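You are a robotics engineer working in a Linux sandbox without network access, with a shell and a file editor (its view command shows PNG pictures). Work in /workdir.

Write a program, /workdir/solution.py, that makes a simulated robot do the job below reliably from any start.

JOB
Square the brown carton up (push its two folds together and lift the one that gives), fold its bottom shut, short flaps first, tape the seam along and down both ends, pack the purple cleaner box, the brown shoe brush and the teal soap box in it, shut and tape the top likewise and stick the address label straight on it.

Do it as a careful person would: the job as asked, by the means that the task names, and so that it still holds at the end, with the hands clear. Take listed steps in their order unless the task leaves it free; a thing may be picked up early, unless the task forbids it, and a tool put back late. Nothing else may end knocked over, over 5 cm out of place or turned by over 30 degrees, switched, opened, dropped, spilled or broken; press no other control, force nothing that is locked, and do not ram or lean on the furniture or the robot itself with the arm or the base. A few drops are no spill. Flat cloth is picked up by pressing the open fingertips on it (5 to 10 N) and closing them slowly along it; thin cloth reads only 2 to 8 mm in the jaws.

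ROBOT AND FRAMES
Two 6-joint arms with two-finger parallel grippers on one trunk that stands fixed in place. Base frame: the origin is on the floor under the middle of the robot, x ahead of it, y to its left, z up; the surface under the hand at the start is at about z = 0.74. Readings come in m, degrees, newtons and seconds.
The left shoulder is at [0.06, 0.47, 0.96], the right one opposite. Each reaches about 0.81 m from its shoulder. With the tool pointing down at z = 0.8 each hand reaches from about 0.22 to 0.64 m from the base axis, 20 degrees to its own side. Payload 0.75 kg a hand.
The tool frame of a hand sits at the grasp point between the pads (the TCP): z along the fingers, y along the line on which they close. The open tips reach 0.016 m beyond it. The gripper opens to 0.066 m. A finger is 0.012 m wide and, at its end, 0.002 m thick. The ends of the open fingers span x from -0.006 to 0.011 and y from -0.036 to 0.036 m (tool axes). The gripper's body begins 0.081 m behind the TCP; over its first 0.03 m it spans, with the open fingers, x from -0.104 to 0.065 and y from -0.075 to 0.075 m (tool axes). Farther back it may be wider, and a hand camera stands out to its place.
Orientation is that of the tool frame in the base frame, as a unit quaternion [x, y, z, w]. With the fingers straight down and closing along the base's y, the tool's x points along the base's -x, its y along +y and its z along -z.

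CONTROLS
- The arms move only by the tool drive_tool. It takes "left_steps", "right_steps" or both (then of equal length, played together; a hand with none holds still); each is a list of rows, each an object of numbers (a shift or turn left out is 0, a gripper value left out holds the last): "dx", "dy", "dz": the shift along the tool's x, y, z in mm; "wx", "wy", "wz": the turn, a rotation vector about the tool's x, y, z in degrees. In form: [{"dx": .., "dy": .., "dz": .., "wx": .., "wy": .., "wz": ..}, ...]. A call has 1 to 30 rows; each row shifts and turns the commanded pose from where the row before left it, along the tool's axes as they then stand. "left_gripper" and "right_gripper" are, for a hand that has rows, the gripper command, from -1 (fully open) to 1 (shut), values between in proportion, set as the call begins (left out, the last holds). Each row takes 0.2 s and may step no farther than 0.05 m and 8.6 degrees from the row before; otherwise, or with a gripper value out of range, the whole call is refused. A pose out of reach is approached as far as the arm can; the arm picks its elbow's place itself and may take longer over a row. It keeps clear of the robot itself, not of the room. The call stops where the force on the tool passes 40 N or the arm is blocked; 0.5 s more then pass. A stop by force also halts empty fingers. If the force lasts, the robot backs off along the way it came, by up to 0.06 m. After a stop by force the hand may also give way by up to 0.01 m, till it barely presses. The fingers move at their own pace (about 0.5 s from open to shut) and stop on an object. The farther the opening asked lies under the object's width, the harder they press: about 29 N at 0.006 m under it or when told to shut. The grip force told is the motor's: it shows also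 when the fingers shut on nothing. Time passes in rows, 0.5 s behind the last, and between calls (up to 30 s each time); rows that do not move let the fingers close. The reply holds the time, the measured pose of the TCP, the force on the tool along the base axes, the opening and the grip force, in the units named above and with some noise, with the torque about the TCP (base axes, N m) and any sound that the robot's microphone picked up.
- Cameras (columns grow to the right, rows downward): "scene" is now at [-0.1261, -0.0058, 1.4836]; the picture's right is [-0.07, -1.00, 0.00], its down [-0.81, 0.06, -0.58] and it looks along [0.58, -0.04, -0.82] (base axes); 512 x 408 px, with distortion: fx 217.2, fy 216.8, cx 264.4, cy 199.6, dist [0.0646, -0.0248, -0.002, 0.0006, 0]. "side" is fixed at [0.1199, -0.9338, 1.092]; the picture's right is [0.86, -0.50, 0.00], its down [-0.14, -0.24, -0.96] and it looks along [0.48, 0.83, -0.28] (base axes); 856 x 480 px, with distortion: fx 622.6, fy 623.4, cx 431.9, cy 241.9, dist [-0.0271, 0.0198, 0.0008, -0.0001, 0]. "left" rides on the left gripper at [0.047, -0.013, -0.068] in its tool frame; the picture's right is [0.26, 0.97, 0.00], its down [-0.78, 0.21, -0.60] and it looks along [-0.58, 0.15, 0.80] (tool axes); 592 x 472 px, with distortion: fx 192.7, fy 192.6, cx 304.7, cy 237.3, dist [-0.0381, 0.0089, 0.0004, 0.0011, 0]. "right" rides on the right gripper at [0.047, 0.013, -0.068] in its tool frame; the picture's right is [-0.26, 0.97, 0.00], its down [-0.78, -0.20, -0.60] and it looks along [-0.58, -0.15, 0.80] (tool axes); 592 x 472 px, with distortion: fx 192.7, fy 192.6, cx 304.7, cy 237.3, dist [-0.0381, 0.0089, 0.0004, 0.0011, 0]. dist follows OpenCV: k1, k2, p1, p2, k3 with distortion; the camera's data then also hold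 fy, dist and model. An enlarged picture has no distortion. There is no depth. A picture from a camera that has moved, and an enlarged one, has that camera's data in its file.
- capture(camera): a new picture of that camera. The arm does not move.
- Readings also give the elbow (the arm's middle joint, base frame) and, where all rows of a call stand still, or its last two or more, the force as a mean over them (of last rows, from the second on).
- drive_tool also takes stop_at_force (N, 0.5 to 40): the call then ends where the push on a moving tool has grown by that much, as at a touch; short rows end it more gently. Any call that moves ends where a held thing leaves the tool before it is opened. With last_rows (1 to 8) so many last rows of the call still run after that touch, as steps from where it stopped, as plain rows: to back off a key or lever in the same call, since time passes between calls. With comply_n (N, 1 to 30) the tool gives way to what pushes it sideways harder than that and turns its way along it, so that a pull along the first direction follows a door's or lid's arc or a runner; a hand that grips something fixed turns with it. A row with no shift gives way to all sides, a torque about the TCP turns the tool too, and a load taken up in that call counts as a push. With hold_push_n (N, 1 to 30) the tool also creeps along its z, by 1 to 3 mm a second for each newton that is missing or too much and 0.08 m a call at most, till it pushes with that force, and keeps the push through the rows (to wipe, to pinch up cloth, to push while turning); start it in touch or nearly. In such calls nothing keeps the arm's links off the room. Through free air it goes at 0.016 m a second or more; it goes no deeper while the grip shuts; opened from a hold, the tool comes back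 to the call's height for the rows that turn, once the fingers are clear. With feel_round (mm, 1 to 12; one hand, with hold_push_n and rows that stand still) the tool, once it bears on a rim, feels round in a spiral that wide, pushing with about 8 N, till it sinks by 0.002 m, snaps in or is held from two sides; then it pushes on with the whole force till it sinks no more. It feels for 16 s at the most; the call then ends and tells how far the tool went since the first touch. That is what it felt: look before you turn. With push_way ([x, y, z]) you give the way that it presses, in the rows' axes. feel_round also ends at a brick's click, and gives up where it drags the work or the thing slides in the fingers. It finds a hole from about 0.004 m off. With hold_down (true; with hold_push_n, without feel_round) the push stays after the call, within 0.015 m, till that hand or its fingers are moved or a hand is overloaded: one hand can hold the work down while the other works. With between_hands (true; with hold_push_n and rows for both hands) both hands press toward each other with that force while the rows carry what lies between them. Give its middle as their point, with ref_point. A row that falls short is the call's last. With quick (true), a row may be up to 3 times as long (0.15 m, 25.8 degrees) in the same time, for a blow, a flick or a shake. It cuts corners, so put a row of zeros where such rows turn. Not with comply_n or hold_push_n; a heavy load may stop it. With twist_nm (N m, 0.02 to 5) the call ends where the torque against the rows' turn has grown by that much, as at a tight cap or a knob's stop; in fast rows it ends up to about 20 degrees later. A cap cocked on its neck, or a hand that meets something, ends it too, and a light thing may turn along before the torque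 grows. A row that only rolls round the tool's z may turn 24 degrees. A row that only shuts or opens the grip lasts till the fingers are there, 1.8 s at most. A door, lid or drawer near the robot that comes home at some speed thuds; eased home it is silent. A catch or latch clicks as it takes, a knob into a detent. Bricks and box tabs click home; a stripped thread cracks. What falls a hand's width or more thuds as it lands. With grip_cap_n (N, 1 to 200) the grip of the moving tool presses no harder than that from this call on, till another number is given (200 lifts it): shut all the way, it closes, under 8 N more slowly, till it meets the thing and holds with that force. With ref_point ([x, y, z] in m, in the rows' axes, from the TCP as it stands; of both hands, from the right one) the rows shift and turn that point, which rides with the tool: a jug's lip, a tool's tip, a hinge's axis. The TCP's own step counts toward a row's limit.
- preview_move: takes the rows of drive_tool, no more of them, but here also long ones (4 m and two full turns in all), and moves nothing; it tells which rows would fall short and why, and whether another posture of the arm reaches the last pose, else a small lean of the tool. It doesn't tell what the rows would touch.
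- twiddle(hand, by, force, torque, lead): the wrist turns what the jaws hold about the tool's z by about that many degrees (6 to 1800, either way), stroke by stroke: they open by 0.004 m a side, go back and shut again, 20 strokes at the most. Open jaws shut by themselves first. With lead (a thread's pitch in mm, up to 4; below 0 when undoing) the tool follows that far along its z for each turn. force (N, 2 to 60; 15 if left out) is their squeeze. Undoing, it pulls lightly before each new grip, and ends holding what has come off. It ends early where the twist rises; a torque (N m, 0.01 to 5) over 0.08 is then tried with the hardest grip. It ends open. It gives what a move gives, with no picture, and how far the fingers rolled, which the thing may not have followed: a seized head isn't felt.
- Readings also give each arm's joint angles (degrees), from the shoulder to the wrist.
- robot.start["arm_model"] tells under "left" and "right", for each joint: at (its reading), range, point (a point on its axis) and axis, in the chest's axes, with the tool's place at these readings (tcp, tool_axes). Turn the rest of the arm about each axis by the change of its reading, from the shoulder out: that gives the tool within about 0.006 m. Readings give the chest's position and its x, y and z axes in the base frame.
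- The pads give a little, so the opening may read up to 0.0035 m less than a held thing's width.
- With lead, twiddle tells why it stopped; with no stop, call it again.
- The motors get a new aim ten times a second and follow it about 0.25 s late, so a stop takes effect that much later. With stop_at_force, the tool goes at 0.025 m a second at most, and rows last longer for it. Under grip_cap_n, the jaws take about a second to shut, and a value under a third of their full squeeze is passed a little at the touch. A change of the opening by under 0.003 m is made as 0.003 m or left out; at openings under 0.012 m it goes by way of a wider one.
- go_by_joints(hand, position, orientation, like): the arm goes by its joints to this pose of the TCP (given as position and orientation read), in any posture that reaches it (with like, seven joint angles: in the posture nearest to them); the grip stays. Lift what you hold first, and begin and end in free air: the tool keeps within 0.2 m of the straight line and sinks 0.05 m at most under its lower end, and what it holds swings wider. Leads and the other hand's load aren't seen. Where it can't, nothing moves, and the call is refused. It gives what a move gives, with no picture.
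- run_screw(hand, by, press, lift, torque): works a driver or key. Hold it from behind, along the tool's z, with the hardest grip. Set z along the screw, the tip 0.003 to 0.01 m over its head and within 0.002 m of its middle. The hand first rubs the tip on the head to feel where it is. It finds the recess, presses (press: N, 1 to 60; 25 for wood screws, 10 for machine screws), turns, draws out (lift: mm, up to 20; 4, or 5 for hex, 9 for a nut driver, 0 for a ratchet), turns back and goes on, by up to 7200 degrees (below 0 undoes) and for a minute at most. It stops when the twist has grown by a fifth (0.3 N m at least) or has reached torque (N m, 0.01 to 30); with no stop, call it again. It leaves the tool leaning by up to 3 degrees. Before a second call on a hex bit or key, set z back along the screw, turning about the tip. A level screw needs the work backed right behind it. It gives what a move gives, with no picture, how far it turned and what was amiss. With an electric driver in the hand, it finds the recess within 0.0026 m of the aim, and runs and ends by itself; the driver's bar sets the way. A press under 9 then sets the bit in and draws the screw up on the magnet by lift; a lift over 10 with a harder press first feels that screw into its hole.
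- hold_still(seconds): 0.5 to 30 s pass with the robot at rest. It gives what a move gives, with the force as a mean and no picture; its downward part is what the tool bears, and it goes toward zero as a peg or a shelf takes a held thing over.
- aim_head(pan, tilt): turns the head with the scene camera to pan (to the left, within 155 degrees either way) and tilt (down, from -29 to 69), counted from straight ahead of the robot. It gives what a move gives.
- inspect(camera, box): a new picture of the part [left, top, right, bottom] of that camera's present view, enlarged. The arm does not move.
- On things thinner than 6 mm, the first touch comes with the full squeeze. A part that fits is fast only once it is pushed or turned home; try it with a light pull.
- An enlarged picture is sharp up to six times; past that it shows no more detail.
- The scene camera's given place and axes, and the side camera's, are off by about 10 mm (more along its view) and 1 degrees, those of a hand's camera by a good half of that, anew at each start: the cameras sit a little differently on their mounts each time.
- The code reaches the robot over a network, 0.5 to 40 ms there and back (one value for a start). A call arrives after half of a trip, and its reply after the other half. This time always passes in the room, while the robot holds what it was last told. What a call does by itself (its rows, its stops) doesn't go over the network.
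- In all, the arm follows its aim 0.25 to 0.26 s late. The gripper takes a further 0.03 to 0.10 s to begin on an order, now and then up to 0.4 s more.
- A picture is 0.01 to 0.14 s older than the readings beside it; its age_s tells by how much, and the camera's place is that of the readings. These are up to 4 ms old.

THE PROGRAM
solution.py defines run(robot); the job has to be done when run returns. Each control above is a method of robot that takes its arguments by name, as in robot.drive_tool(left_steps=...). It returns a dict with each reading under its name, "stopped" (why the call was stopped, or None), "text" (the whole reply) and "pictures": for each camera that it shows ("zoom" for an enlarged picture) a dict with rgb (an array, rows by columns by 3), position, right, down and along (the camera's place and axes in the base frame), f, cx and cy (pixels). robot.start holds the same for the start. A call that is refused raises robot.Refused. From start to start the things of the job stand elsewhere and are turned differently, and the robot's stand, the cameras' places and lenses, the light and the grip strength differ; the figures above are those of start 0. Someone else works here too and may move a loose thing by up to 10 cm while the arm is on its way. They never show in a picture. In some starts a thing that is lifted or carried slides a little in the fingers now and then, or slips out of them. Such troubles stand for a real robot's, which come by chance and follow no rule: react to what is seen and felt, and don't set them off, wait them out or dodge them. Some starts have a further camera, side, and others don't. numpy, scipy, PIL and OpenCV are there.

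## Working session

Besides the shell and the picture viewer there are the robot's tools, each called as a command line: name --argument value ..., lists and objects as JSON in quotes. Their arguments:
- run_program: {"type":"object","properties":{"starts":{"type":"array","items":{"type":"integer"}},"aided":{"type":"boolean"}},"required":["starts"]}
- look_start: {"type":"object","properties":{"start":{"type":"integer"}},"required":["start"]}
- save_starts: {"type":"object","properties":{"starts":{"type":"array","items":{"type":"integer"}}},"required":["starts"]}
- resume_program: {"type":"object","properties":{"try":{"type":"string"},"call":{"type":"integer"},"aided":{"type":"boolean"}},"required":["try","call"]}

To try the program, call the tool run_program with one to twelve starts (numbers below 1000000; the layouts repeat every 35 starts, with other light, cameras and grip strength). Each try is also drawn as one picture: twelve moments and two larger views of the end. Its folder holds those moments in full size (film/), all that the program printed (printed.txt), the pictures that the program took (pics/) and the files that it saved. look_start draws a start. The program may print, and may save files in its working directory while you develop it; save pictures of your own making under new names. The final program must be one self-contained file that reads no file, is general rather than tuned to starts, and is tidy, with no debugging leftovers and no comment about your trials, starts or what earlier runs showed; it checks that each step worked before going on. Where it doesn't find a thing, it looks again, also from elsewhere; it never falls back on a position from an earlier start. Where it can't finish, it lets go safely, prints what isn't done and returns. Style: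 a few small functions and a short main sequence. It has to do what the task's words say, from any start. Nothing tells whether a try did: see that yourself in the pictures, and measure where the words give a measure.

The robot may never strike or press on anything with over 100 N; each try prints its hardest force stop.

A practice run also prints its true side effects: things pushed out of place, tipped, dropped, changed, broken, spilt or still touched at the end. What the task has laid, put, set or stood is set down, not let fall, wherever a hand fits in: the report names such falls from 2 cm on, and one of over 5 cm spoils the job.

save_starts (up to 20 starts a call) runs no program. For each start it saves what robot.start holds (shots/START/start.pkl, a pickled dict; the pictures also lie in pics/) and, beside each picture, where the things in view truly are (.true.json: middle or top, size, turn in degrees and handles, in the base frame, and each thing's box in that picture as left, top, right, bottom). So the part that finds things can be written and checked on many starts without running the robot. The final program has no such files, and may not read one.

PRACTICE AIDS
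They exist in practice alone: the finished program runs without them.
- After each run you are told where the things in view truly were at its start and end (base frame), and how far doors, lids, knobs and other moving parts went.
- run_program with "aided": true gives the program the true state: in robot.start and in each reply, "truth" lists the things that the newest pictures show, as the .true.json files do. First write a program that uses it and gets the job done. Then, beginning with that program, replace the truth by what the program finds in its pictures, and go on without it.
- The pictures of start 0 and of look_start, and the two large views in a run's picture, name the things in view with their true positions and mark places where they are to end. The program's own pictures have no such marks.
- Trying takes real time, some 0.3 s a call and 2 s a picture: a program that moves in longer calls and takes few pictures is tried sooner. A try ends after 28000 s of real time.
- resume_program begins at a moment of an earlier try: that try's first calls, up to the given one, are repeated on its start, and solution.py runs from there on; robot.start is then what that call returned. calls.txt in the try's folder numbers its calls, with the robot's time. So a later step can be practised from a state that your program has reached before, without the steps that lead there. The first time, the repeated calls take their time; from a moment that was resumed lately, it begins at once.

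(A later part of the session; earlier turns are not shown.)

```bash
cd /workdir; cat lib0.py lib1.py
```

```text
import numpy as np, math, time, cv2
from scipy.spatial.transform import Rotation as Rot
np.set_printoptions(precision=3,suppress=True,linewidth=200)
A=lambda *v: np.array(v,float)
def rv(v): return Rot.from_rotvec(np.radians(v)).as_matrix()
def lg(R): return Rot.from_matrix(R).as_rotvec(degrees=True)
def Rz(a): return rv([0,0,a])
def Ry(a): return rv([0,a,0])
def Rx(a): return rv([a,0,0])
def unit(v): v=np.array(v,float); return v/np.linalg.norm(v)
DOWN=np.diag([-1.,1,-1])
UP=A(0,0,1)
def frame(z,y=None,x=None):
    z=unit(z)
    if y is not None: x=unit(np.cross(y,z))
    else: x=unit(x-np.dot(x,z)*z)
    return np.column_stack([x,np.cross(z,x),z])
def pose(r,h): return np.array(r[h+'_position']), Rot.from_quat(r[h+'_orientation']).as_matrix()
SH={'left':A(.06,.47,.96),'right':A(.06,-.47,.96)}
L1,L2,L3,OFF=.3059,.3,.2,11.31
LIM=np.array([[-175,175],[-104,70],[2,178],[-175,175],[-105,126],[-175,175]])
def fk(h,q):
    s=1 if h=='right' else -1
    R1=Rz(s*q[0]); e=SH[h]+R1@Ry(q[1]+OFF)@A(0,0,L1)
    R3=R1@Ry(q[1]+q[2]); w=e+R3@A(0,0,L2)
    R=R3@Rz(s*q[3])@Ry(q[4])@Rz(s*q[5])
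    return w+R[:,2]*L3,R,e,w
def ik(h,p,R,flip=False):
    s=1 if h=='right' else -1
    d=p-R[:,2]*L3-SH[h]; D=np.linalg.norm(d)
    if D>L1+L2-1e-4: return None
    a=math.degrees(math.atan2(d[1],d[0])); el=math.degrees(math.atan2(math.hypot(d[0],d[1]),d[2]))
    b=math.degrees(math.acos((L1*L1+D*D-L2*L2)/(2*L1*D))); c=180-math.degrees(math.acos((L1*L1+L2*L2-D*D)/(2*L1*L2)))
    q2=el-b-OFF; q3=c+OFF
    M=(Rz(a)@Ry(q2+q3)).T@R
    q5=math.degrees(math.acos(np.clip(M[2,2],-1,1))); q4=math.degrees(math.atan2(M[1,2],M[0,2])); q6=math.degrees(math.atan2(M[2,1],-M[2,0]))
    if flip: q5=-q5; q4+=180; q6+=180
    wr=lambda x:(x+180)%360-180
    return A(s*a,q2,q3,s*wr(q4),q5,s*wr(q6))
def near(h,p,R,q0):
    best=None
    for fl in (False,True):
        q=ik(h,p,R,fl)
        if q is None: return None
        for j in (3,5): q[j]=q0[j]+(q[j]-q0[j]+180)%360-180
        if best is None or np.abs(q-q0).sum()<np.abs(best-q0).sum(): best=q
    return best
def margin(q): return -99 if q is None else float(np.minimum(q-LIM[:,0],LIM[:,1]-q).min())
def proj(c,P):
    P=np.asarray(P,float); d=P-c['position']; z=d@c['along']; x=d@c['right']/z; y=d@c['down']/z
    if c.get('dist') is not None:
        k1,k2,p1,p2,k3=c['dist']; r=x*x+y*y; g=1+k1*r+k2*r*r+k3*r**3
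        x,y=x*g+2*p1*x*y+p2*(r+2*x*x),y*g+p1*(r+2*y*y)+2*p2*x*y
    return np.stack([c['cx']+c['f']*x,c['cy']+c.get('fy',c['f'])*y],-1)
def rays(c,uv):
    uv=np.asarray(uv,float).reshape(-1,2)
    K=np.array([[c['f'],0,c['cx']],[0,c.get('fy',c['f']),c['cy']],[0,0,1]])
    n=cv2.undistortPoints(uv[:,None],K,np.array(c['dist'],float) if c.get('dist') is not None else None)[:,0]
    return n[:,:1]*c['right']+n[:,1:]*c['down']+np.array(c['along'])
def onz(c,uv,z):
    d=rays(c,uv); return c['position']+d*((z-c['position'][2])/d[:,2:])
def load(path):
    import json
    c={k:(np.array(v) if isinstance(v,list) else v) for k,v in json.load(open(path[:-4]+'.json')).items()}
    c['rgb']=cv2.imread(path)[:,:,::-1].copy(); return c
class Halt(Exception): pass
class Rig:
    strict=True; watch=['brown carton']
    def __init__(s,robot,cmd=None):
        s.robot=robot; s.r=robot.start; s.cmd={}; s.cams=dict(robot.start.get('pictures',{})); s.t0=time.time()
        if 'left_position' not in s.r: s.r=robot.hold_still(seconds=.5)
        for h in SH: s.cmd[h]=pose(s.r,h)
        if cmd: s.cmd.update(cmd)
    def q(s,h): return np.delete(np.array(s.r[h+'_joint angles']),2)
    def at(s,h): return pose(s.r,h)
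    def go(s,left=None,right=None,mm=35,deg=8,lg_=None,rg=None,wait=0,**kw):
        W={h:(w if isinstance(w,list) else [w]) for h,w in (('left',left),('right',right)) if w is not None}
        for h,g in (('left',lg_),('right',rg)):
            if g is not None and h not in W: W[h]=[s.cmd[h]]
        N=max(len(w) for w in W.values()); rows={h:[] for h in W}; after={h:[] for h in W}; cur=dict(s.cmd)
        for k in range(N):
            n=1; D={}
            for h,w in W.items():
                p2,R2=w[min(k,len(w)-1)]; p,R=cur[h]; R2=R if R2 is None else R2
                D[h]=(np.array(p2)-p,lg(R.T@R2)); n=max(n,math.ceil(np.linalg.norm(D[h][0])*1000/mm-1e-6),math.ceil(np.linalg.norm(D[h][1])/deg-1e-6))
            for i in range(n):
                for h,(d,w) in D.items():
                    p,R=cur[h]; rows[h].append(dict(zip(('dx','dy','dz','wx','wy','wz'),map(float,[*(R.T@d*1000/n),*(w/n)]))))
                    cur[h]=(p+d/n,R@rv(w/n)); after[h].append(cur[h])
        for h in W:
            q=s.q(h)
            for k,(p,R) in enumerate(after[h]):
                q=near(h,p,R,q)
                if margin(q)<1: raise Halt(f'IK {h} row {k}/{len(after[h])} {q} {p}')
        for h in W: rows[h]+=[{}]*wait; after[h]+=[cur[h]]*wait
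        n=len(next(iter(rows.values())))
        for i in range(0,n,30):
            a={h+'_steps':v[i:i+30] for h,v in rows.items()}
            if lg_ is not None: a['left_gripper']=lg_
            if rg is not None: a['right_gripper']=rg
            s.r=s.robot.drive_tool(**a,**kw)
            for h in W: s.cmd[h]=after[h][min(i+30,n)-1]
            extra=[l for l in s.r['text'].split('\n') if not l.startswith(('time_s','left_','right_','chest','head','left joints','right joints','stops so far','stopped in'))]
            if extra: print('   !',extra)
            if 'out of reach' in s.r['text']: raise Halt('reach')
            if s.r['stopped']:
                print('   STOP',s.r['stopped'])
                for h in W: s.cmd[h]=s.at(h)
                if 'stop_at_force' not in kw and s.strict: raise Halt(s.r['stopped'])
                return False
        return True
    def jump(s,h,p,R,like=None):
        kw={} if like is None else {'like':[float(x) for x in (*like[:2],0,*like[2:])]}
        s.r=s.robot.go_by_joints(hand=h,position=[float(x) for x in p],orientation=[float(x) for x in Rot.from_matrix(R).as_quat()],**kw); s.cmd[h]=(np.array(p),R)
    def settle(s,h,p,R,n=2,tol=.0015):
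        for i in range(n):
            pm,Rm=s.at(h)
            if np.linalg.norm(pm-p)<tol: break
            s.go(**{h:(s.cmd[h][0]+p-pm,R@Rm.T@s.cmd[h][1])})
    def show(s,tag=''):
        print(f"[{s.r['time_s']}s/{time.time()-s.t0:.0f}] {tag}",*[f"{h[0]} {s.at(h)[0]} e{np.round((s.at(h)[0]-s.cmd[h][0])*1000).astype(int)} F{np.round(s.r[h+'_contact_force']).astype(int)} w{s.r[h+'_gripper_width']}" for h in SH])
    def snap(s,cam):
        r=s.robot.capture(camera=cam); s.cams[cam]=r['pictures'][cam]; s.truth=r.get('truth'); return s.cams[cam]
    def zoom(s,cam,P,size):
        if cam not in s.cams or cam in SH: s.snap(cam)
        c=s.cams[cam]; H,W=c['rgb'].shape[:2]; u,v=proj(c,P); w=min(W/2,size*c['f']/((np.array(P)-c['position'])@c['along'])); hh=w*H/W
        u=np.clip(u,w,W-w); v=np.clip(v,hh,H-hh)
        r=s.robot.inspect(camera=cam,box=[int(u-w),int(v-hh),int(u+w),int(v+hh)]); s.truth=r.get('truth'); return r['pictures']['zoom']
    def head(s,pan,tilt): s.r=s.robot.aim_head(pan=pan,tilt=tilt); s.cams.pop('scene',None)
    def state(s,tag=''):
        T={t['name']:t for t in (s.truth or [])}
        print('   ',tag,'; '.join(f"{n[13:].replace(' flap','').replace('bottom','b').replace('top','t')} {t['now']:.0f}" for n,t in sorted(T.items()) if 'now' in t))
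        for n,t in T.items():
            if n in s.watch or n not in KNOWN and 'now' not in t: print('       ',n,{k:v for k,v in t.items() if k in('centre','top','yaw','tilt','handles') or n not in KNOWN})
        return T
KNOWN=['brown carton','brown carton inside','red tape gun','purple cleaner box','brown shoe brush','teal soap box','address label','label feeder','folded teal t-shirt']

def tip(P,R): return (np.array(P)-R[:,2]*.016,R)
def guard(f):
    def run(robot):
        try: f(robot)
        except Halt as e: print('HALT',e)
    return run
from lib0 import *
import lib0
Z=.74
PLAY=A(.22,.75,.56,.31,.36,.3)
import pickle,glob
def sind(a): return math.sin(math.radians(a))
def cosd(a): return math.cos(math.radians(a))
def gap(w): return float(np.clip(1-2*w/.066,-1,1))
def down(jaw): return Rz(jaw-90)@DOWN
def blend(a,b,t): return a[0]+(b[0]-a[0])*t,a[1]@rv(lg(a[1].T@b[1])*t)
def count(a,b,mm,deg): return max(1,math.ceil(np.linalg.norm(b[0]-a[0])*1000/mm-1e-6),math.ceil(np.linalg.norm(lg(a[1].T@b[1]))/deg-1e-6))
class Rig(lib0.Rig):
    holding=False
    def __init__(s,robot):
        super().__init__(robot); s.goal={}; s.qg={}; s.way={}; s.bias={}
        for h in SH: s.rebase(h)
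        s.hist=[]; s.mem={}
        if s.r['time_s']>0:
            for f in sorted(glob.glob('/workdir/runs/*/rig.pkl'))[::-1]:
                H=[x for x in pickle.load(open(f,'rb')) if x[0]<=s.r['time_s']]
                if H and s.r['time_s']-H[-1][0]<8 and np.allclose(H[-1][1],s.r['left_position'],atol=.002) and np.allclose(H[-1][2],s.r['right_position'],atol=.002):
                    s.cmd,s.goal,s.qg,s.way,s.bias,s.mem=pickle.loads(H[-1][3]); print('state from',f); break
    def qm(s,h): return near(h,*s.at(h),s.q(h)) if ik(h,*s.at(h)) is not None else s.q(h)
    def rebase(s,h):
        s.goal[h]=s.at(h); s.qg[h]=s.qm(h); s.way[h]=np.zeros(6); s.bias[h]=np.zeros(6); s.cmd[h]=s.aim(h,s.qg[h],s.way[h])
    def jump(s,h,p,R,like=None):
        super().jump(h,p,R,like); s.goal[h]=s.cmd[h]; s.qg[h]=near(h,p,R,s.q(h)); s.bias[h]=np.zeros(6); s.way[h]=np.zeros(6); s.keep()
    def aim(s,h,q,way):
        upper,fore=sind(q[1]+OFF),sind(q[1]+q[2]); tool=fore*cosd(q[4])+cosd(q[1]+q[2])*cosd(q[3])*sind(q[4])
        sag=A(0,1.17*upper+.68*fore+.16*tool,.32*fore+.13*tool,0,0,0)
        return fk(h,q+(PLAY+A(0,.39*abs(sag[1]),0,0,0,0))*way+s.bias[h]-sag)[:2]
    def keep(s):
        s.hist.append((s.r['time_s'],s.r['left_position'],s.r['right_position'],pickle.dumps((s.cmd,s.goal,s.qg,s.way,s.bias,s.mem)))); pickle.dump(s.hist,open('rig.pkl','wb'))
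    def send(s,aims,grips={},wait=0,**kw):
        rows={h:[] for h in aims}; after={h:[] for h in aims}; cur=dict(s.cmd)
        for k in range(len(next(iter(aims.values())))):
            n=max(count(cur[h],aims[h][k],49,8.5) for h in aims)
            for h in aims:
                a=cur[h]
                for i in range(n):
                    p,R=cur[h]; cur[h]=blend(a,aims[h][k],(i+1)/n); after[h].append(cur[h])
                    rows[h].append(dict(zip(('dx','dy','dz','wx','wy','wz'),map(float,[*(R.T@(cur[h][0]-p)*1000),*lg(R.T@cur[h][1])]))))
        for h in aims: rows[h]+=[{}]*wait; after[h]+=[cur[h]]*wait
        n=len(next(iter(rows.values())))
        for i in range(0,n,30):
            s.r=s.robot.drive_tool(**{h+'_steps':v[i:i+30] for h,v in rows.items()},**{h+'_gripper':v for h,v in grips.items()},**kw)
            for h in aims: s.cmd[h]=after[h][min(i+30,n)-1]
            extra=[l for l in s.r['text'].split('\n') if not l.startswith(('time_s','left_','right_','chest','head','left joints','right joints','stops so far','stopped in'))]
            if extra: print('   !',extra)
            if s.r['stopped'] and 'left the tool' in s.r['stopped'] and not s.holding:
                import re
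                k=i+int(re.search(r'row (\d+)',s.r['stopped']).group(1))-1; print('   (let go)',k)
                for h in aims: s.cmd[h]=s.aim(h,s.qm(h),np.zeros(6))
                return s.send({h:after[h][k:] for h in aims},grips,**kw)
            if s.r['stopped'] or 'out of reach' in s.r['text']:
                print('   STOP',s.r['stopped'])
                for h in aims: s.rebase(h)
                s.keep()
                if 'stop_at_force' not in kw and s.strict: raise Halt(s.r['stopped'])
                return False
        s.keep(); return True
    def go(s,left=None,right=None,mm=40,deg=7.5,lg_=None,rg=None,wait=0,settle=0,**kw):
        W={h:(w if isinstance(w,list) else [w]) for h,w in (('left',left),('right',right)) if w is not None}
        grips={h:v for h,v in(('left',lg_),('right',rg)) if v is not None}
        if not W: return s.send({h:[s.cmd[h]] for h in grips},grips,wait,**kw)
        for h in grips: W.setdefault(h,[s.goal[h]])
        aims={h:[] for h in W}; goal=dict(s.goal); qg=dict(s.qg); way=dict(s.way)
        for k in range(max(len(w) for w in W.values())):
            to={h:w[min(k,len(w)-1)] for h,w in W.items()}; to={h:(np.array(p),goal[h][1] if R is None else R) for h,(p,R) in to.items()}
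            n=max(count(goal[h],to[h],mm,deg) for h in W)
            for i in range(n):
                q={h:near(h,*blend(goal[h],to[h],(i+1)/n),qg[h]) for h in W}
                for h in W:
                    if margin(q[h])<1.5: raise Halt(f'IK {h} way {k} row {i}/{n} {q[h]} {to[h][0]}')
                    d=q[h]-qg[h]; way[h]=np.where(np.abs(d)>.02,np.sign(d),way[h])
                if k==0 and i==0 and mm<=20 and any(np.abs((way[h]-s.way[h])*PLAY)[:3].max()>.8 for h in W):
                    for h in W: aims[h].append(s.aim(h,qg[h],way[h]))
                for h in W: qg[h]=q[h]; aims[h].append(s.aim(h,q[h],way[h]))
            goal.update(to)
        s.goal,s.qg,s.way=goal,qg,way
        ok=s.send(aims,grips,wait,**kw)
        for i in range(settle):
            if not ok or not s.settle(list(W)): break
        return ok
    def swing(s,left=None,right=None,flip=False,**kw):
        W={}
        for h,w in(('left',left),('right',right)):
            if w is not None:
                q=ik(h,*w,flip)
                if margin(q)<2: raise Halt(f'swing {h} {q}')
                if (s.qg[h][4]<0)!=flip: s.jump(h,*w,like=q)
                W[h]=q
        n=max(1,math.ceil(max(np.abs(q-s.qg[h]).max() for h,q in W.items())/7))
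        return s.go(**{h:[fk(h,s.qg[h]+(q-s.qg[h])*(i+1)/n)[:2] for i in range(n)] for h,q in W.items()},mm=45,deg=8.2,**kw)
    def settle(s,hands,tol=.0015):
        aims={}
        for h in hands:
            if np.linalg.norm(s.at(h)[0]-s.goal[h][0])<tol: continue
            e=s.qg[h]-s.qm(h); s.bias[h]=np.clip(s.bias[h]+e,-3,3); s.way[h]=np.where(np.abs(e)>.1,np.sign(e),s.way[h])
            aims[h]=[s.aim(h,s.qg[h],s.way[h])]
        if aims: s.send(aims)
        return bool(aims)
    def show(s,tag=''):
        print(f"[{s.r['time_s']}s] {tag}",*[f"{h[0]} {s.at(h)[0]} e{np.round((s.at(h)[0]-s.goal[h][0])*1000).astype(int)} F{np.round(s.r[h+'_contact_force']).astype(int)} w{s.r[h+'_gripper_width']}" for h in SH])
def truth(g,cam='scene'):
    g.snap(cam); return {t['name']:t for t in g.truth}
def look(g,tag,P=A(.38,0,.8),size=.3):
    g.show(tag); g.zoom('scene',P,size); return g.state()
def carton(T):
    t=T['brown carton']; return A(*t['centre']),t['yaw']
def eye(h,P,frm,roll=None):
    """tool pose that puts the hand camera at frm looking at P"""
    s=1 if h=='right' else -1; C=np.column_stack([A(-.26*s,.97,0),A(-.78,-.205*s,-.6),A(-.58,-.15*s,.8)]); C=Rot.from_matrix(C).as_matrix()
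    best=None
    for a in (range(0,360,20) if roll is None else [roll]):
        R=frame(np.array(P)-frm,y=A(0,0,1.)+1e-3)@Rz(a)@C.T; p=frm-R@A(.047,.013*s,-.068); m=margin(ik(h,p,R))
        sc=min(m,15)+20*(-R[2,2])-(50 if p[2]<.8 else 0)
        if best is None or sc>best[0]: best=(sc,p,R)
    return best[1:]
```

```bash
cd /workdir; for i in 1 2 3 4 5; do echo "#### exp$i"; cat exp$i.py; done
```

```text
#### exp1
from lib0 import *
Z=.74
def truth(g,cam='scene'):
    g.snap(cam); return {t['name']:t for t in g.truth}
def down(yaw_jaw): return Rz(yaw_jaw-90)@DOWN
def best(g,h,p,Rs):
    q0=g.q(h); return max(Rs,key=lambda R:(margin(near(h,p,R,q0))>3,-np.linalg.norm(lg(g.cmd[h][1].T@R))))
def gap(w): return float(np.clip(1-2*w/.066,-1,1))
def reach(g,n=2,**W):
    for i in range(n):
        m={h:g.at(h) for h in W}
        if all(np.linalg.norm(m[h][0]-W[h][0])<.002 for h in W): break
        g.go(**{h:(g.cmd[h][0]+W[h][0]-m[h][0],W[h][1]@m[h][1].T@g.cmd[h][1]) for h in W})
def park(g,t,xy,yaw):
    c=A(*t['centre']); p=A(c[0],c[1],.764); R=best(g,'left',p,[down(t['yaw']+90),down(t['yaw']-90)])
    g.go(left=[(p+UP*.09,R),(p+UP*.05,R)],lg_=gap(t['size'][1]+.018)); reach(g,left=(p+UP*.05,R))
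    g.go(left=(g.cmd['left'][0]-UP*.05,None),mm=20); reach(g,left=(p,R)); g.show('at')
    g.go(lg_=1,wait=3); g.show('grip')
    R2=best(g,'left',A(*xy,.764),[Rz(yaw-t['yaw'])@R,Rz(yaw+180-t['yaw'])@R])
    g.go(left=[(p+UP*.09,R),(A(*xy,.85),R2),(A(*xy,.78),R2)]); reach(g,left=(A(*xy,.764),R2)); g.show('put')
    g.go(lg_=gap(t['size'][1]+.018),wait=2); g.go(left=(A(*xy,.86),R2))
def carton(T):
    t=T['brown carton']; return A(*t['centre']),t['yaw']
def look(g,tag,P=A(.38,0,.8),size=.3):
    g.show(tag); g.zoom('scene',P,size); return g.state()
def square(g,c,yaw,top=125):
    u=Rz(yaw)@A(1,0,0); v=np.cross(UP,u); o=A(c[0],c[1],Z)
    def L(t,a,h):
        z=u*math.sin(math.radians(t))-UP*math.cos(math.radians(t)); return tip(o+u*a+UP*h,frame(z,y=v))
    def Rr(t,a,h,w=.036):
        z=-u*math.sin(math.radians(t))-UP*math.cos(math.radians(t)); R=frame(z,x=-v)
        return tip(o+u*a+UP*h+R[:,1]*w/2,R)
    def C(th,pre=.012):
        t=np.interp(th,[0,50],[22,45]); s=.036*math.tan(math.radians(t))*min(1,th/30); r=.15-pre
        return Rr(t,.11+r*math.cos(math.radians(th))-s*math.sin(math.radians(t)),.003+r*math.sin(math.radians(th))-s*math.cos(math.radians(t)))
    g.go(left=L(25,-.125,.04),right=Rr(22,.275,.04),lg_=-1,rg=gap(.036))
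    g.go(left=L(25,-.125,.003),right=Rr(22,.275,.003),mm=20); reach(g,left=L(25,-.125,.003),right=Rr(22,.275,.003))
    bl=g.cmd['left'][0]-L(25,-.125,.003)[0]; br=g.cmd['right'][0]-Rr(22,.275,.003)[0]; print(bl,br)
    B=lambda w,b:(w[0]+b,w[1])
    look(g,'ready')
    g.go(left=B(L(25,-.107,.003),bl),right=B(C(0),br),mm=6); look(g,'push')
    g.go(right=[C(t) for t in(6,12,20,30)],mm=10); look(g,'30')
    g.go(right=[C(t) for t in(40,50,60)],left=L(40,-.107,.005),mm=15); look(g,'60')
    g.go(right=[C(t) for t in(70,80,90)],left=[L(48,-.107,.01),L(55,-.107,.02),L(62,-.107,.03)],mm=15); look(g,'90')
    g.go(right=[C(t) for t in(100,)],left=L(62,-.115,.03),mm=15); look(g,'100')
    g.go(left=L(62,-.2,.05))
    g.go(right=[C(t) for t in np.linspace(108,top,3)],mm=15); look(g,'top')
    p,R=g.cmd['right']
    g.go(right=[(p+UP*.04+u*.04,R),(p+UP*.08+u*.15,R)],mm=15); look(g,'off')
    g.r=g.robot.hold_still(seconds=5); look(g,'later')
#### exp2
from lib1 import *
def square(g,c,yaw,top=125):
    u=Rz(yaw)@A(1,0,0); v=np.cross(UP,u); o=A(c[0],c[1],Z)
    def W(s,t,a,h,w):
        R=frame(-s*u*sind(t)-UP*cosd(t),x=-v); return tip(o+u*a+UP*h+s*R[:,1]*w,R)
    L=lambda t,a,h:W(-1,t,a,h+zl,0); Rr=lambda a,h:W(1,35,a,h+zr,.033); zl=zr=0
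    g.go(left=L(40,-.125,.03),right=Rr(.275,.03),lg_=1,rg=-1)
    g.go(left=L(40,-.125,.006),right=Rr(.275,.006),mm=10); g.go(left=L(40,-.125,-.002),right=Rr(.275,-.002),mm=3); g.show('touch')
    zl,zr=g.at('left')[0][2]-L(40,0,0)[0][2],g.at('right')[0][2]-Rr(0,0)[0][2]; print(zl,zr)
    def C(th):
        pre=np.interp(th,[0,15,40,70],[.010,.010,.006,.002]); r=.15-np.interp(th,[15,60],[0,.004])
        return Rr(.11+r*cosd(th)-pre,.004+r*sind(th))
    g.go(left=L(40,-.12,.002),right=Rr(.27,.0095),mm=10); g.show('hover')
    g.go(left=L(40,-.104,.002),right=C(2),mm=6); look(g,'push')
    g.go(right=[C(t) for t in(7,12,18)],mm=8); look(g,'18')
    g.go(right=[C(t) for t in(25,32,40,50,60)],left=[L(40,-.106,.002),L(40,-.109,.002),L(42,-.112,.003),L(45,-.114,.004)],mm=15); look(g,'60')
    g.go(right=[C(t) for t in(70,80,90)],left=[L(50,-.114,.01),L(56,-.114,.02),L(62,-.114,.03)],mm=15); look(g,'90')
    g.go(right=[C(t) for t in(100,)],left=L(62,-.12,.03),mm=15); look(g,'100')
    g.go(left=L(62,-.2,.05))
    g.go(right=[C(t) for t in np.linspace(108,top,3)],mm=15); look(g,'top')
    p,R=g.goal['right']
    g.go(right=[(p+UP*.04+u*.06,R),(p+UP*.08+u*.17,R)],mm=15); look(g,'off')
    g.r=g.robot.hold_still(seconds=5); look(g,'later')
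def cpose(T):
    th=[t['now'] if 'left' in n or 'right' in n else 180-t['now'] for n,t in T.items() if n.endswith(' wall')]; th=th[0] if th else 90
    e=A(cosd(th),0,sind(th)); n=A(-sind(th),0,cosd(th)); V=A(0,1,0)
    mid={'front':-.075*e-A(0,0,.002),'back':.075*e+A(0,0,.002),'left':A(-.11,0,0)+.002*n,'right':A(.11,0,0)-.002*n}
    P=[];Q=[]
    for k,m in mid.items():
        w=T.get('brown carton' if k=='front' else f'brown carton {k} wall')
        if w: P.append(m); Q.append(w['centre'])
        for f,s in(('top',1),('bottom',-1)):
            t=T.get(f'brown carton {k} {f} flap')
            if t: P.append(m+V*s*(.046 if k in('front','back') else .042)); Q.append(t['pivot'])
    P,Q=np.array(P),np.array(Q); R=Rot.align_vectors(Q-Q.mean(0),P-P.mean(0))[0].as_matrix(); c=Q.mean(0)-R@P.mean(0)
    return c,R,th
def where(g,tag='',P=A(.38,0,.82),size=.25):
    g.zoom('scene',P,size); T={t['name']:t for t in g.truth}; c,M,th=cpose(T)
    print(f"[{g.r['time_s']}s]",tag,'c',c,'u',M[:,0],'v',M[:,1],'th',th,'|',' '.join(f"{n[13]}{n.split()[3][0]}{t['now']:.0f}" for n,t in sorted(T.items()) if n.endswith(' flap')))
    for n,t in T.items():
        if n not in KNOWN and 'now' not in t and ('tape' in n or 'carton' in n): print('      ',t)
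    g.T=T; return c,M,th
def squeeze(c,u,phi,half,t=55):
    fwd=np.cross(UP,u); n=fwd*cosd(phi)-UP*sind(phi)
    return {h:tip(c+s*u*half,frame(-s*u*sind(t)+n*cosd(t),x=s*u)) for h,s in(('left',-1),('right',1))}
def roll(g,c,u,h1,to,phis=(38,128),u2=A(0,-1,0),pre=.006):
    u=unit([u[0],u[1],0]); half=.114+.004
    def path(L): return {h:[x[h] for x in L] for h in SH}
    g.swing(**squeeze(c+UP*.07,u,phis[0],half+.06),flip=True,lg_=-1,rg=-1); g.go(**squeeze(c,u,phis[0],half+.025),settle=1)
    g.go(**squeeze(c,u,phis[0],half-pre),mm=8); g.show('squeezed')
    end=A(*to,Z+h1); L=[]
    for k in np.linspace(0,1,7):
        p=c+(end-c)*k; p[2]=Z+.16
        L.append(squeeze(p,unit(u+(u2-u)*k),phis[0]+(phis[1]-phis[0])*k,half-pre))
    L.append(squeeze(end+UP*.01,u2,phis[1],half-pre))
    g.go(**path(L[:4]),mm=25); g.show('mid'); where(g,'mid')
    g.go(**path(L[4:]),mm=25)
    g.go(**squeeze(end,u2,phis[1],half-pre),mm=8); g.show('down')
    g.go(**path([squeeze(end,u2,phis[1],half+.02),squeeze(end+UP*.04,u2,phis[1],half+.06)]),mm=15)
#### exp3
from exp2 import *
def path(L): return {h:[x[h] for x in L] for h in L[0]}
def lying(yaw): u=Rz(yaw)@A(1,0,0); return np.column_stack([u,np.cross(UP,u),UP])
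def clamp(c,yaw,phi,half):
    u=Rz(yaw)@A(1,0,0); w=rv(-u*phi)@np.cross(UP,u); n=np.cross(u,w); lean=35*cosd(phi)
    return {h:tip(c+s*u*half,frame(-s*u*cosd(lean)-n*sind(lean),y=-s*w)) for h,s in(('left',-1),('right',1))}
def roll(g,c,yaw,end,yaw2,phis=(45,135),pre=.010,high=.16):
    half=.117
    g.swing(**clamp(c+UP*.08,yaw,phis[0],half+.04),lg_=-1,rg=-1); g.go(**clamp(c,yaw,phis[0],half+.02),settle=1); where(g,'pre')
    g.go(**clamp(c,yaw,phis[0],half-pre),mm=6); g.show('squeezed'); where(g,'squeezed')
    n=round((phis[1]-phis[0])/15); L=[]
    for k in np.linspace(0,1,n+1):
        p=c+(end-c)*k; p[2]=max(p[2]+.02,Z+high-abs(k-.5)*.08)
        L.append(clamp(p,yaw+(yaw2-yaw)*k,phis[0]+(phis[1]-phis[0])*k,half-pre))
    g.go(**path(L[:1]),mm=15); g.show('lift'); where(g,'lift')
    g.go(**path(L[1:n//2+1]),mm=25); g.show('mid'); where(g,'mid')
    g.go(**path(L[n//2+1:]),mm=25); g.show('up'); where(g,'up')
    g.go(**clamp(end,yaw2,phis[1],half-pre),mm=8); g.show('down'); where(g,'down')
    g.go(**path([clamp(end,yaw2,phis[1],half+.02),clamp(end+UP*.08,yaw2,phis[1],half+.05)]),mm=15); where(g,'free')
def pinchpose(c,M,a=54,depth=.022,back=0,end=-1,low=0.):
    u,v,w=M.T; n=-end*v*cosd(a)-w*sind(a)
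    return {h:tip(c+s*u*.112+end*v*(.117-depth+back)-w*low,frame(n,x=-w)) for h,s in(('left',-1),('right',1))}
def standup(g,c,y0,to,yaw):
    M=lying(y0)
    g.go(**{h:(g.goal[h][0]*A(1,1,0)+UP*1.0,None) for h in SH})
    g.swing(**pinchpose(c+UP*.15,M,back=.04),lg_=gap(.035),rg=gap(.035)); g.go(**pinchpose(c,M,back=.035),settle=1); g.show('pre'); where(g,'pre')
    g.go(**pinchpose(c,M),mm=10,settle=1); where(g,'in'); g.go(lg_=1,rg=1,wait=3); g.show('pinched'); where(g,'pinched')
    end=A(*to,Z+.121); L=[]
    for k in np.linspace(0,1,7):
        p=c+(end-c)*k; p[2]=Z+np.interp(k,[0,.3,.7,1],[.10,.15,.16,.16])
        L.append(pinchpose(p,lying(y0+(yaw-y0)*k)@Rx(-70*k)))
    g.go(**path(L[:2]),mm=25); g.show('lift'); where(g,'lift')
    g.go(**path(L[2:4]),mm=25); g.show('mid'); where(g,'mid')
    g.go(**path(L[4:]),mm=25); g.show('up'); where(g,'up')
    M2=lying(yaw)@Rx(-90)
    g.go(**pinchpose(end+UP*.03,M2,a=34),grip_cap_n=3,lg_=1,rg=1,wait=5); g.show('weak'); where(g,'weak')
    g.go(**pinchpose(end,M2,a=34),mm=6); g.show('down'); where(g,'down')
    g.go(lg_=gap(.03),rg=gap(.03),wait=2,grip_cap_n=200); g.go(**pinchpose(end,M2,back=.05,a=10),mm=20); where(g,'free')
#### exp4
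from exp3 import *
def axes(yaw): u=Rz(yaw)@A(1,0,0); return u,np.cross(UP,u)
def hinge(c,yaw,s,short,rim):
    """hinge point and inward direction of a flap; s=-1/+1 side along u (short) or across (long)"""
    d=axes(yaw)[0 if short else 1]
    return A(c[0],c[1],rim)+s*d*(.110 if short else .075),-s*d
def onflap(H,inw,ang,r,tilt,x,off=.005,side=0,lean=0):
    e=UP*cosd(ang)+inw*sind(ang); n=UP*sind(ang)-inw*cosd(ang); t=np.cross(UP,inw)
    z=(inw*sind(tilt)-UP*cosd(tilt))*cosd(lean)-x*sind(lean)
    return tip(H+e*r+n*off+t*side,frame(z,x=x))
def shorts(c,yaw,rim,angs,r=.055,off=.005):
    u,w=axes(yaw)
    return {'left':onflap(*hinge(c,yaw,-1,True,rim),angs[0],r,np.interp(angs[0],[0,90,140],[40,32,28]),-w,off),
            'right':onflap(*hinge(c,yaw,1,True,rim),angs[1],r,np.interp(angs[1],[0,90,140],[0,8,14]),-w,off+np.interp(angs[1],[0,60],[.008,0]),lean=np.interp(angs[1],[30,110],[25,3]))}
def longs(c,yaw,rim,angs,r=.06,off=.005,side=0):
    u,w=axes(yaw)
    return {h:onflap(*hinge(c,yaw,s,False,rim),a,r,45,-u,off,side) for h,s,a in(('left',1,angs[0]),('right',-1,angs[1]))}
def turn(g,c,yaw,to,yaw2):
    def P(c,yaw,up=0):
        u,w=axes(yaw); return {h:tip(A(c[0],c[1],Z+.121+.092+up)+s*u*.112,frame(-UP*cosd(a)-w*sind(a),x=-w)) for h,s,a in(('left',-1,10),('right',1,-25))}
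    g.go(**P(c,yaw,.045),lg_=gap(.04),rg=gap(.04),settle=1); g.go(**P(c,yaw),mm=20); g.go(lg_=1,rg=1,wait=3); where(g,'pinched')
    g.go(**path([P(c[:2]+(np.array(to)-c[:2])*k,yaw+(yaw2-yaw)*k,.02) for k in np.linspace(0,1,8)]),mm=25); where(g,'turned')
    g.go(**P(to,yaw2,.002),mm=6); g.go(lg_=gap(.04),rg=gap(.04),wait=2); g.go(**P(to,yaw2,.045),mm=25)
def standing(g,tag=''):
    c,M,th=where(g,tag,A(.38,-.08,.86)); return c,math.degrees(math.atan2(M[1,0],M[0,0]))
def wedge(c,yaw,z,off=-.035):
    u,w=axes(yaw); return tip(A(c[0],c[1],z)+w*off,frame(-UP,x=w))
def fold_longs(g,rim):
    c,yaw=standing(g,'start')
    L=lambda a,**k:longs(c,yaw,rim+.004,(a,a),**k)
    g.go(left=(g.goal['left'][0]+A(-.02,.05,.04),None))
    g.swing(left=L(-35,r=.14)['left'],right=wedge(c,yaw,rim+.11),rg=-1)
    g.go(left=L(-15)['left'],right=wedge(c,yaw,rim+.03),settle=1); standing(g,'pre')
    g.go(right=wedge(c,yaw,rim-.012),mm=10); g.show(); standing(g,'wedged')
    for a in (20,60,90): g.go(left=[L(x)['left'] for x in(a-15,a)],mm=12); g.show(); standing(g,str(a))
    g.go(right=wedge(c,yaw,rim+.11)); g.swing(right=L(-35,r=.14)['right'],rg=1); g.go(right=L(-15)['right'],settle=1); standing(g,'pre')
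    g.go(right=[L(a)['right'] for a in(10,35,60,90)],mm=15); g.show(); standing(g,'both')
    g.go(**L(105),mm=8); g.r=g.robot.hold_still(seconds=8); g.show(); standing(g,'held')
    g.go(**path([L(70),L(30,r=.09)])); standing(g,'off')
def crease(c,yaw,rim,ang,up=0,out=0):
    u,w=axes(yaw); P={}
    for h,s in(('left',-1),('right',1)):
        H,inw=hinge(c,yaw,s,True,rim); t=np.interp(ang,[0,90,152],[40,35,27]); r=np.interp(ang,[0,90,120,152],[.052,.042,.045,.054]); off=np.interp(ang,[60,120,152],[.005,-.003,-.014])
        p,R=onflap(H,inw,ang,r,t,-w,off); P[h]=(p-.033*(inw*cosd(t)+UP*sind(t))+UP*up-inw*out,R)
    return P
def fold_shorts(g,rim):
    c,yaw=standing(g,'start'); S=lambda a,**k:crease(c,yaw,rim,a,**k)
    g.go(**{h:(g.goal[h][0]+A(0,s*.05,.0),None) for h,s in(('left',1),('right',-1))},lg_=-1,rg=-1)
    g.swing(**S(-15,up=.06,out=.02)); g.go(**S(-15),settle=1); standing(g,'pre')
    g.go(**path([S(a) for a in np.linspace(0,152,9)]),mm=15); g.show('in'); standing(g,'in')
    g.r=g.robot.hold_still(seconds=9)
    g.go(**path([S(a) for a in (130,100)]+[S(90,up=.03),S(90,up=.14,out=.04)]),mm=30); standing(g,'off')
def turn2(g,to,yaw2):
    c,yaw=standing(g,'start')
    def P(c,yaw,up=0):
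        u,w=axes(yaw); return {h:tip(A(c[0],c[1],Z+.121+.096+up)+s*(w*.077-u*.05),frame(-UP*cosd(a)+u*sind(a),x=-s*u)) for h,s,a in(('left',1,25),('right',-1,0))}
    g.swing(**P(c,yaw,.06),lg_=gap(.04),rg=gap(.04),settle=1); g.go(**P(c,yaw),mm=20); g.go(lg_=1,rg=1,wait=3); standing(g,'pinched')
    g.go(**path([P(c[:2]+(np.array(to)-c[:2])*k,yaw+(yaw2-yaw)*k,.02) for k in np.linspace(0,1,8)]),mm=25); standing(g,'turned')
    g.go(**P(to,yaw2,.002),mm=6); g.go(lg_=gap(.04),rg=gap(.04),wait=2); g.go(**P(to,yaw2,.06),mm=25)
def fold_longs(g,rim):
    c,yaw=standing(g,'start'); u,w=axes(yaw)
    L=lambda a,**k:longs(c,yaw,rim+.004,(a,a),**k)
    g.go(**{h:(g.goal[h][0]+s*w*.05,None) for h,s in(('left',1),('right',-1))},lg_=1,rg=1)
    g.swing(**L(-30,r=.15)); g.go(**L(-18),settle=1); standing(g,'pre')
    for a in (20,60,90): g.go(**path([L(x) for x in(a-15,a)]),mm=12); g.show(); standing(g,str(a))
    g.go(**L(108),mm=8); g.r=g.robot.hold_still(seconds=8); g.show(); standing(g,'held')
    g.go(**path([L(70),L(30,r=.09)])); standing(g,'off')
#### exp5
from exp4 import *
from exp_gun import ROLLER,inhand
def gunR(gam,t):
    a=-(UP*cosd(gam)+t*sind(gam)); c=np.cross(UP,t); return np.column_stack([a,np.cross(c,a),c])
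def gripR(beta): return frame(A(sind(beta),0,-cosd(beta)),y=A(0,-1,0))
def inhand(g):
    t={t['name']:t for t in g.truth}['red tape gun']; p,R=g.at('right')
    c=R.T@(A(*t['centre'])-p); d=unit(c-R.T@(A(*t['handles'][0])-p))
    cc=unit(np.cross(d,A(0,-1,0))); Gt=np.column_stack([d,np.cross(cc,d),cc])@Rz(-math.degrees(math.atan2(.0176,.093)))
    return c+Gt@ROLLER,Gt
def gunrep(g,tag=''):
    g.snap('right'); ih=inhand(g); p,R=g.at('right'); G=R@ih[1]
    print('   ',tag,'roller',p+R@ih[0],'a',G[:,0],'c',G[:,2],'| in tool',ih[0],'beta %.1f skew %.1f'%(math.degrees(math.atan2(ih[1][2,0],ih[1][0,0])),math.degrees(math.asin(ih[1][1,0]))))
    for t in g.truth:
        if 'tape' in t['name'] and t['name']!='red tape gun': print(t)
    return ih
def getgun(g,c,yaw,a=-.05):
    G=Rz(yaw); p=A(*c)+G@A(a,-.0176,-.002); R=G@gripR(0)
    g.go(right=(g.goal['right'][0]+A(0,-.1,.03),None))
    g.swing(right=(p+UP*.14,R),rg=gap(.055)); g.go(right=(p+UP*.04,R),settle=1); g.go(right=(p,R),mm=15,settle=1); g.go(rg=1,wait=3); g.show('grip'); gunrep(g)
    g.go(right=[(p+UP*.19*sind(b)+G[:,0]*.19*(1-cosd(b)),R) for b in(15,30,45)]+[(p+UP*.22+G[:,0]*.05,R)],mm=20); gunrep(g,'lifted')
def holdat(P,G,ih): R=G@ih[1].T; return (P-R@ih[0],R)
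def straddle(c,yaw,top,at=-.02,tilt=45):
    u,w=axes(yaw); return tip(A(c[0],c[1],top)+u*at,frame(u*sind(tilt)-UP*cosd(tilt),y=w))
if __name__=='__main__':
    c=A(.374,-.087,.911); u,w=axes(-23.7)
    Gt=gripR(41).T; ih=(Gt@(ROLLER-A(-.05,-.0176,0)),Gt)
    for P,gam in((c+.16*u+UP*.05,0),(c+.126*u-UP*.06,0),(c+.126*u+UP*.012,0),(c+UP*.012,30),(c-.126*u+UP*.012,55),(c-.126*u-UP*.06,55),(c-.126*u-UP*.06,15)):
        print(gam,[ik('right',*holdat(P,gunR(gam,-u),ih),f) for f in(0,1)])
    print(ik('left',*straddle(c,-23.7,.911)),ik('left',*straddle(c,-23.7,.98)))
    G=Rz(-7); p=A(.424,-.369,.769)+G@A(-.05,-.0176,-.004); R=G@gripR(41)
    print([ik('right',p+UP*z,R,1) for z in(0,.16)])
def steady(c,yaw,top,at,tilt=40):
    u,w=axes(yaw); return tip(A(c[0],c[1],top)+u*at,frame(-w*sind(tilt)-UP*cosd(tilt),x=w))
def steady(c,yaw,top,at,tilt=45,az=-80):
    u,w=axes(yaw); d=axes(az)[0]; return tip(A(c[0],c[1],top)+u*at,frame(d*sind(tilt)-UP*cosd(tilt),x=-d))
```

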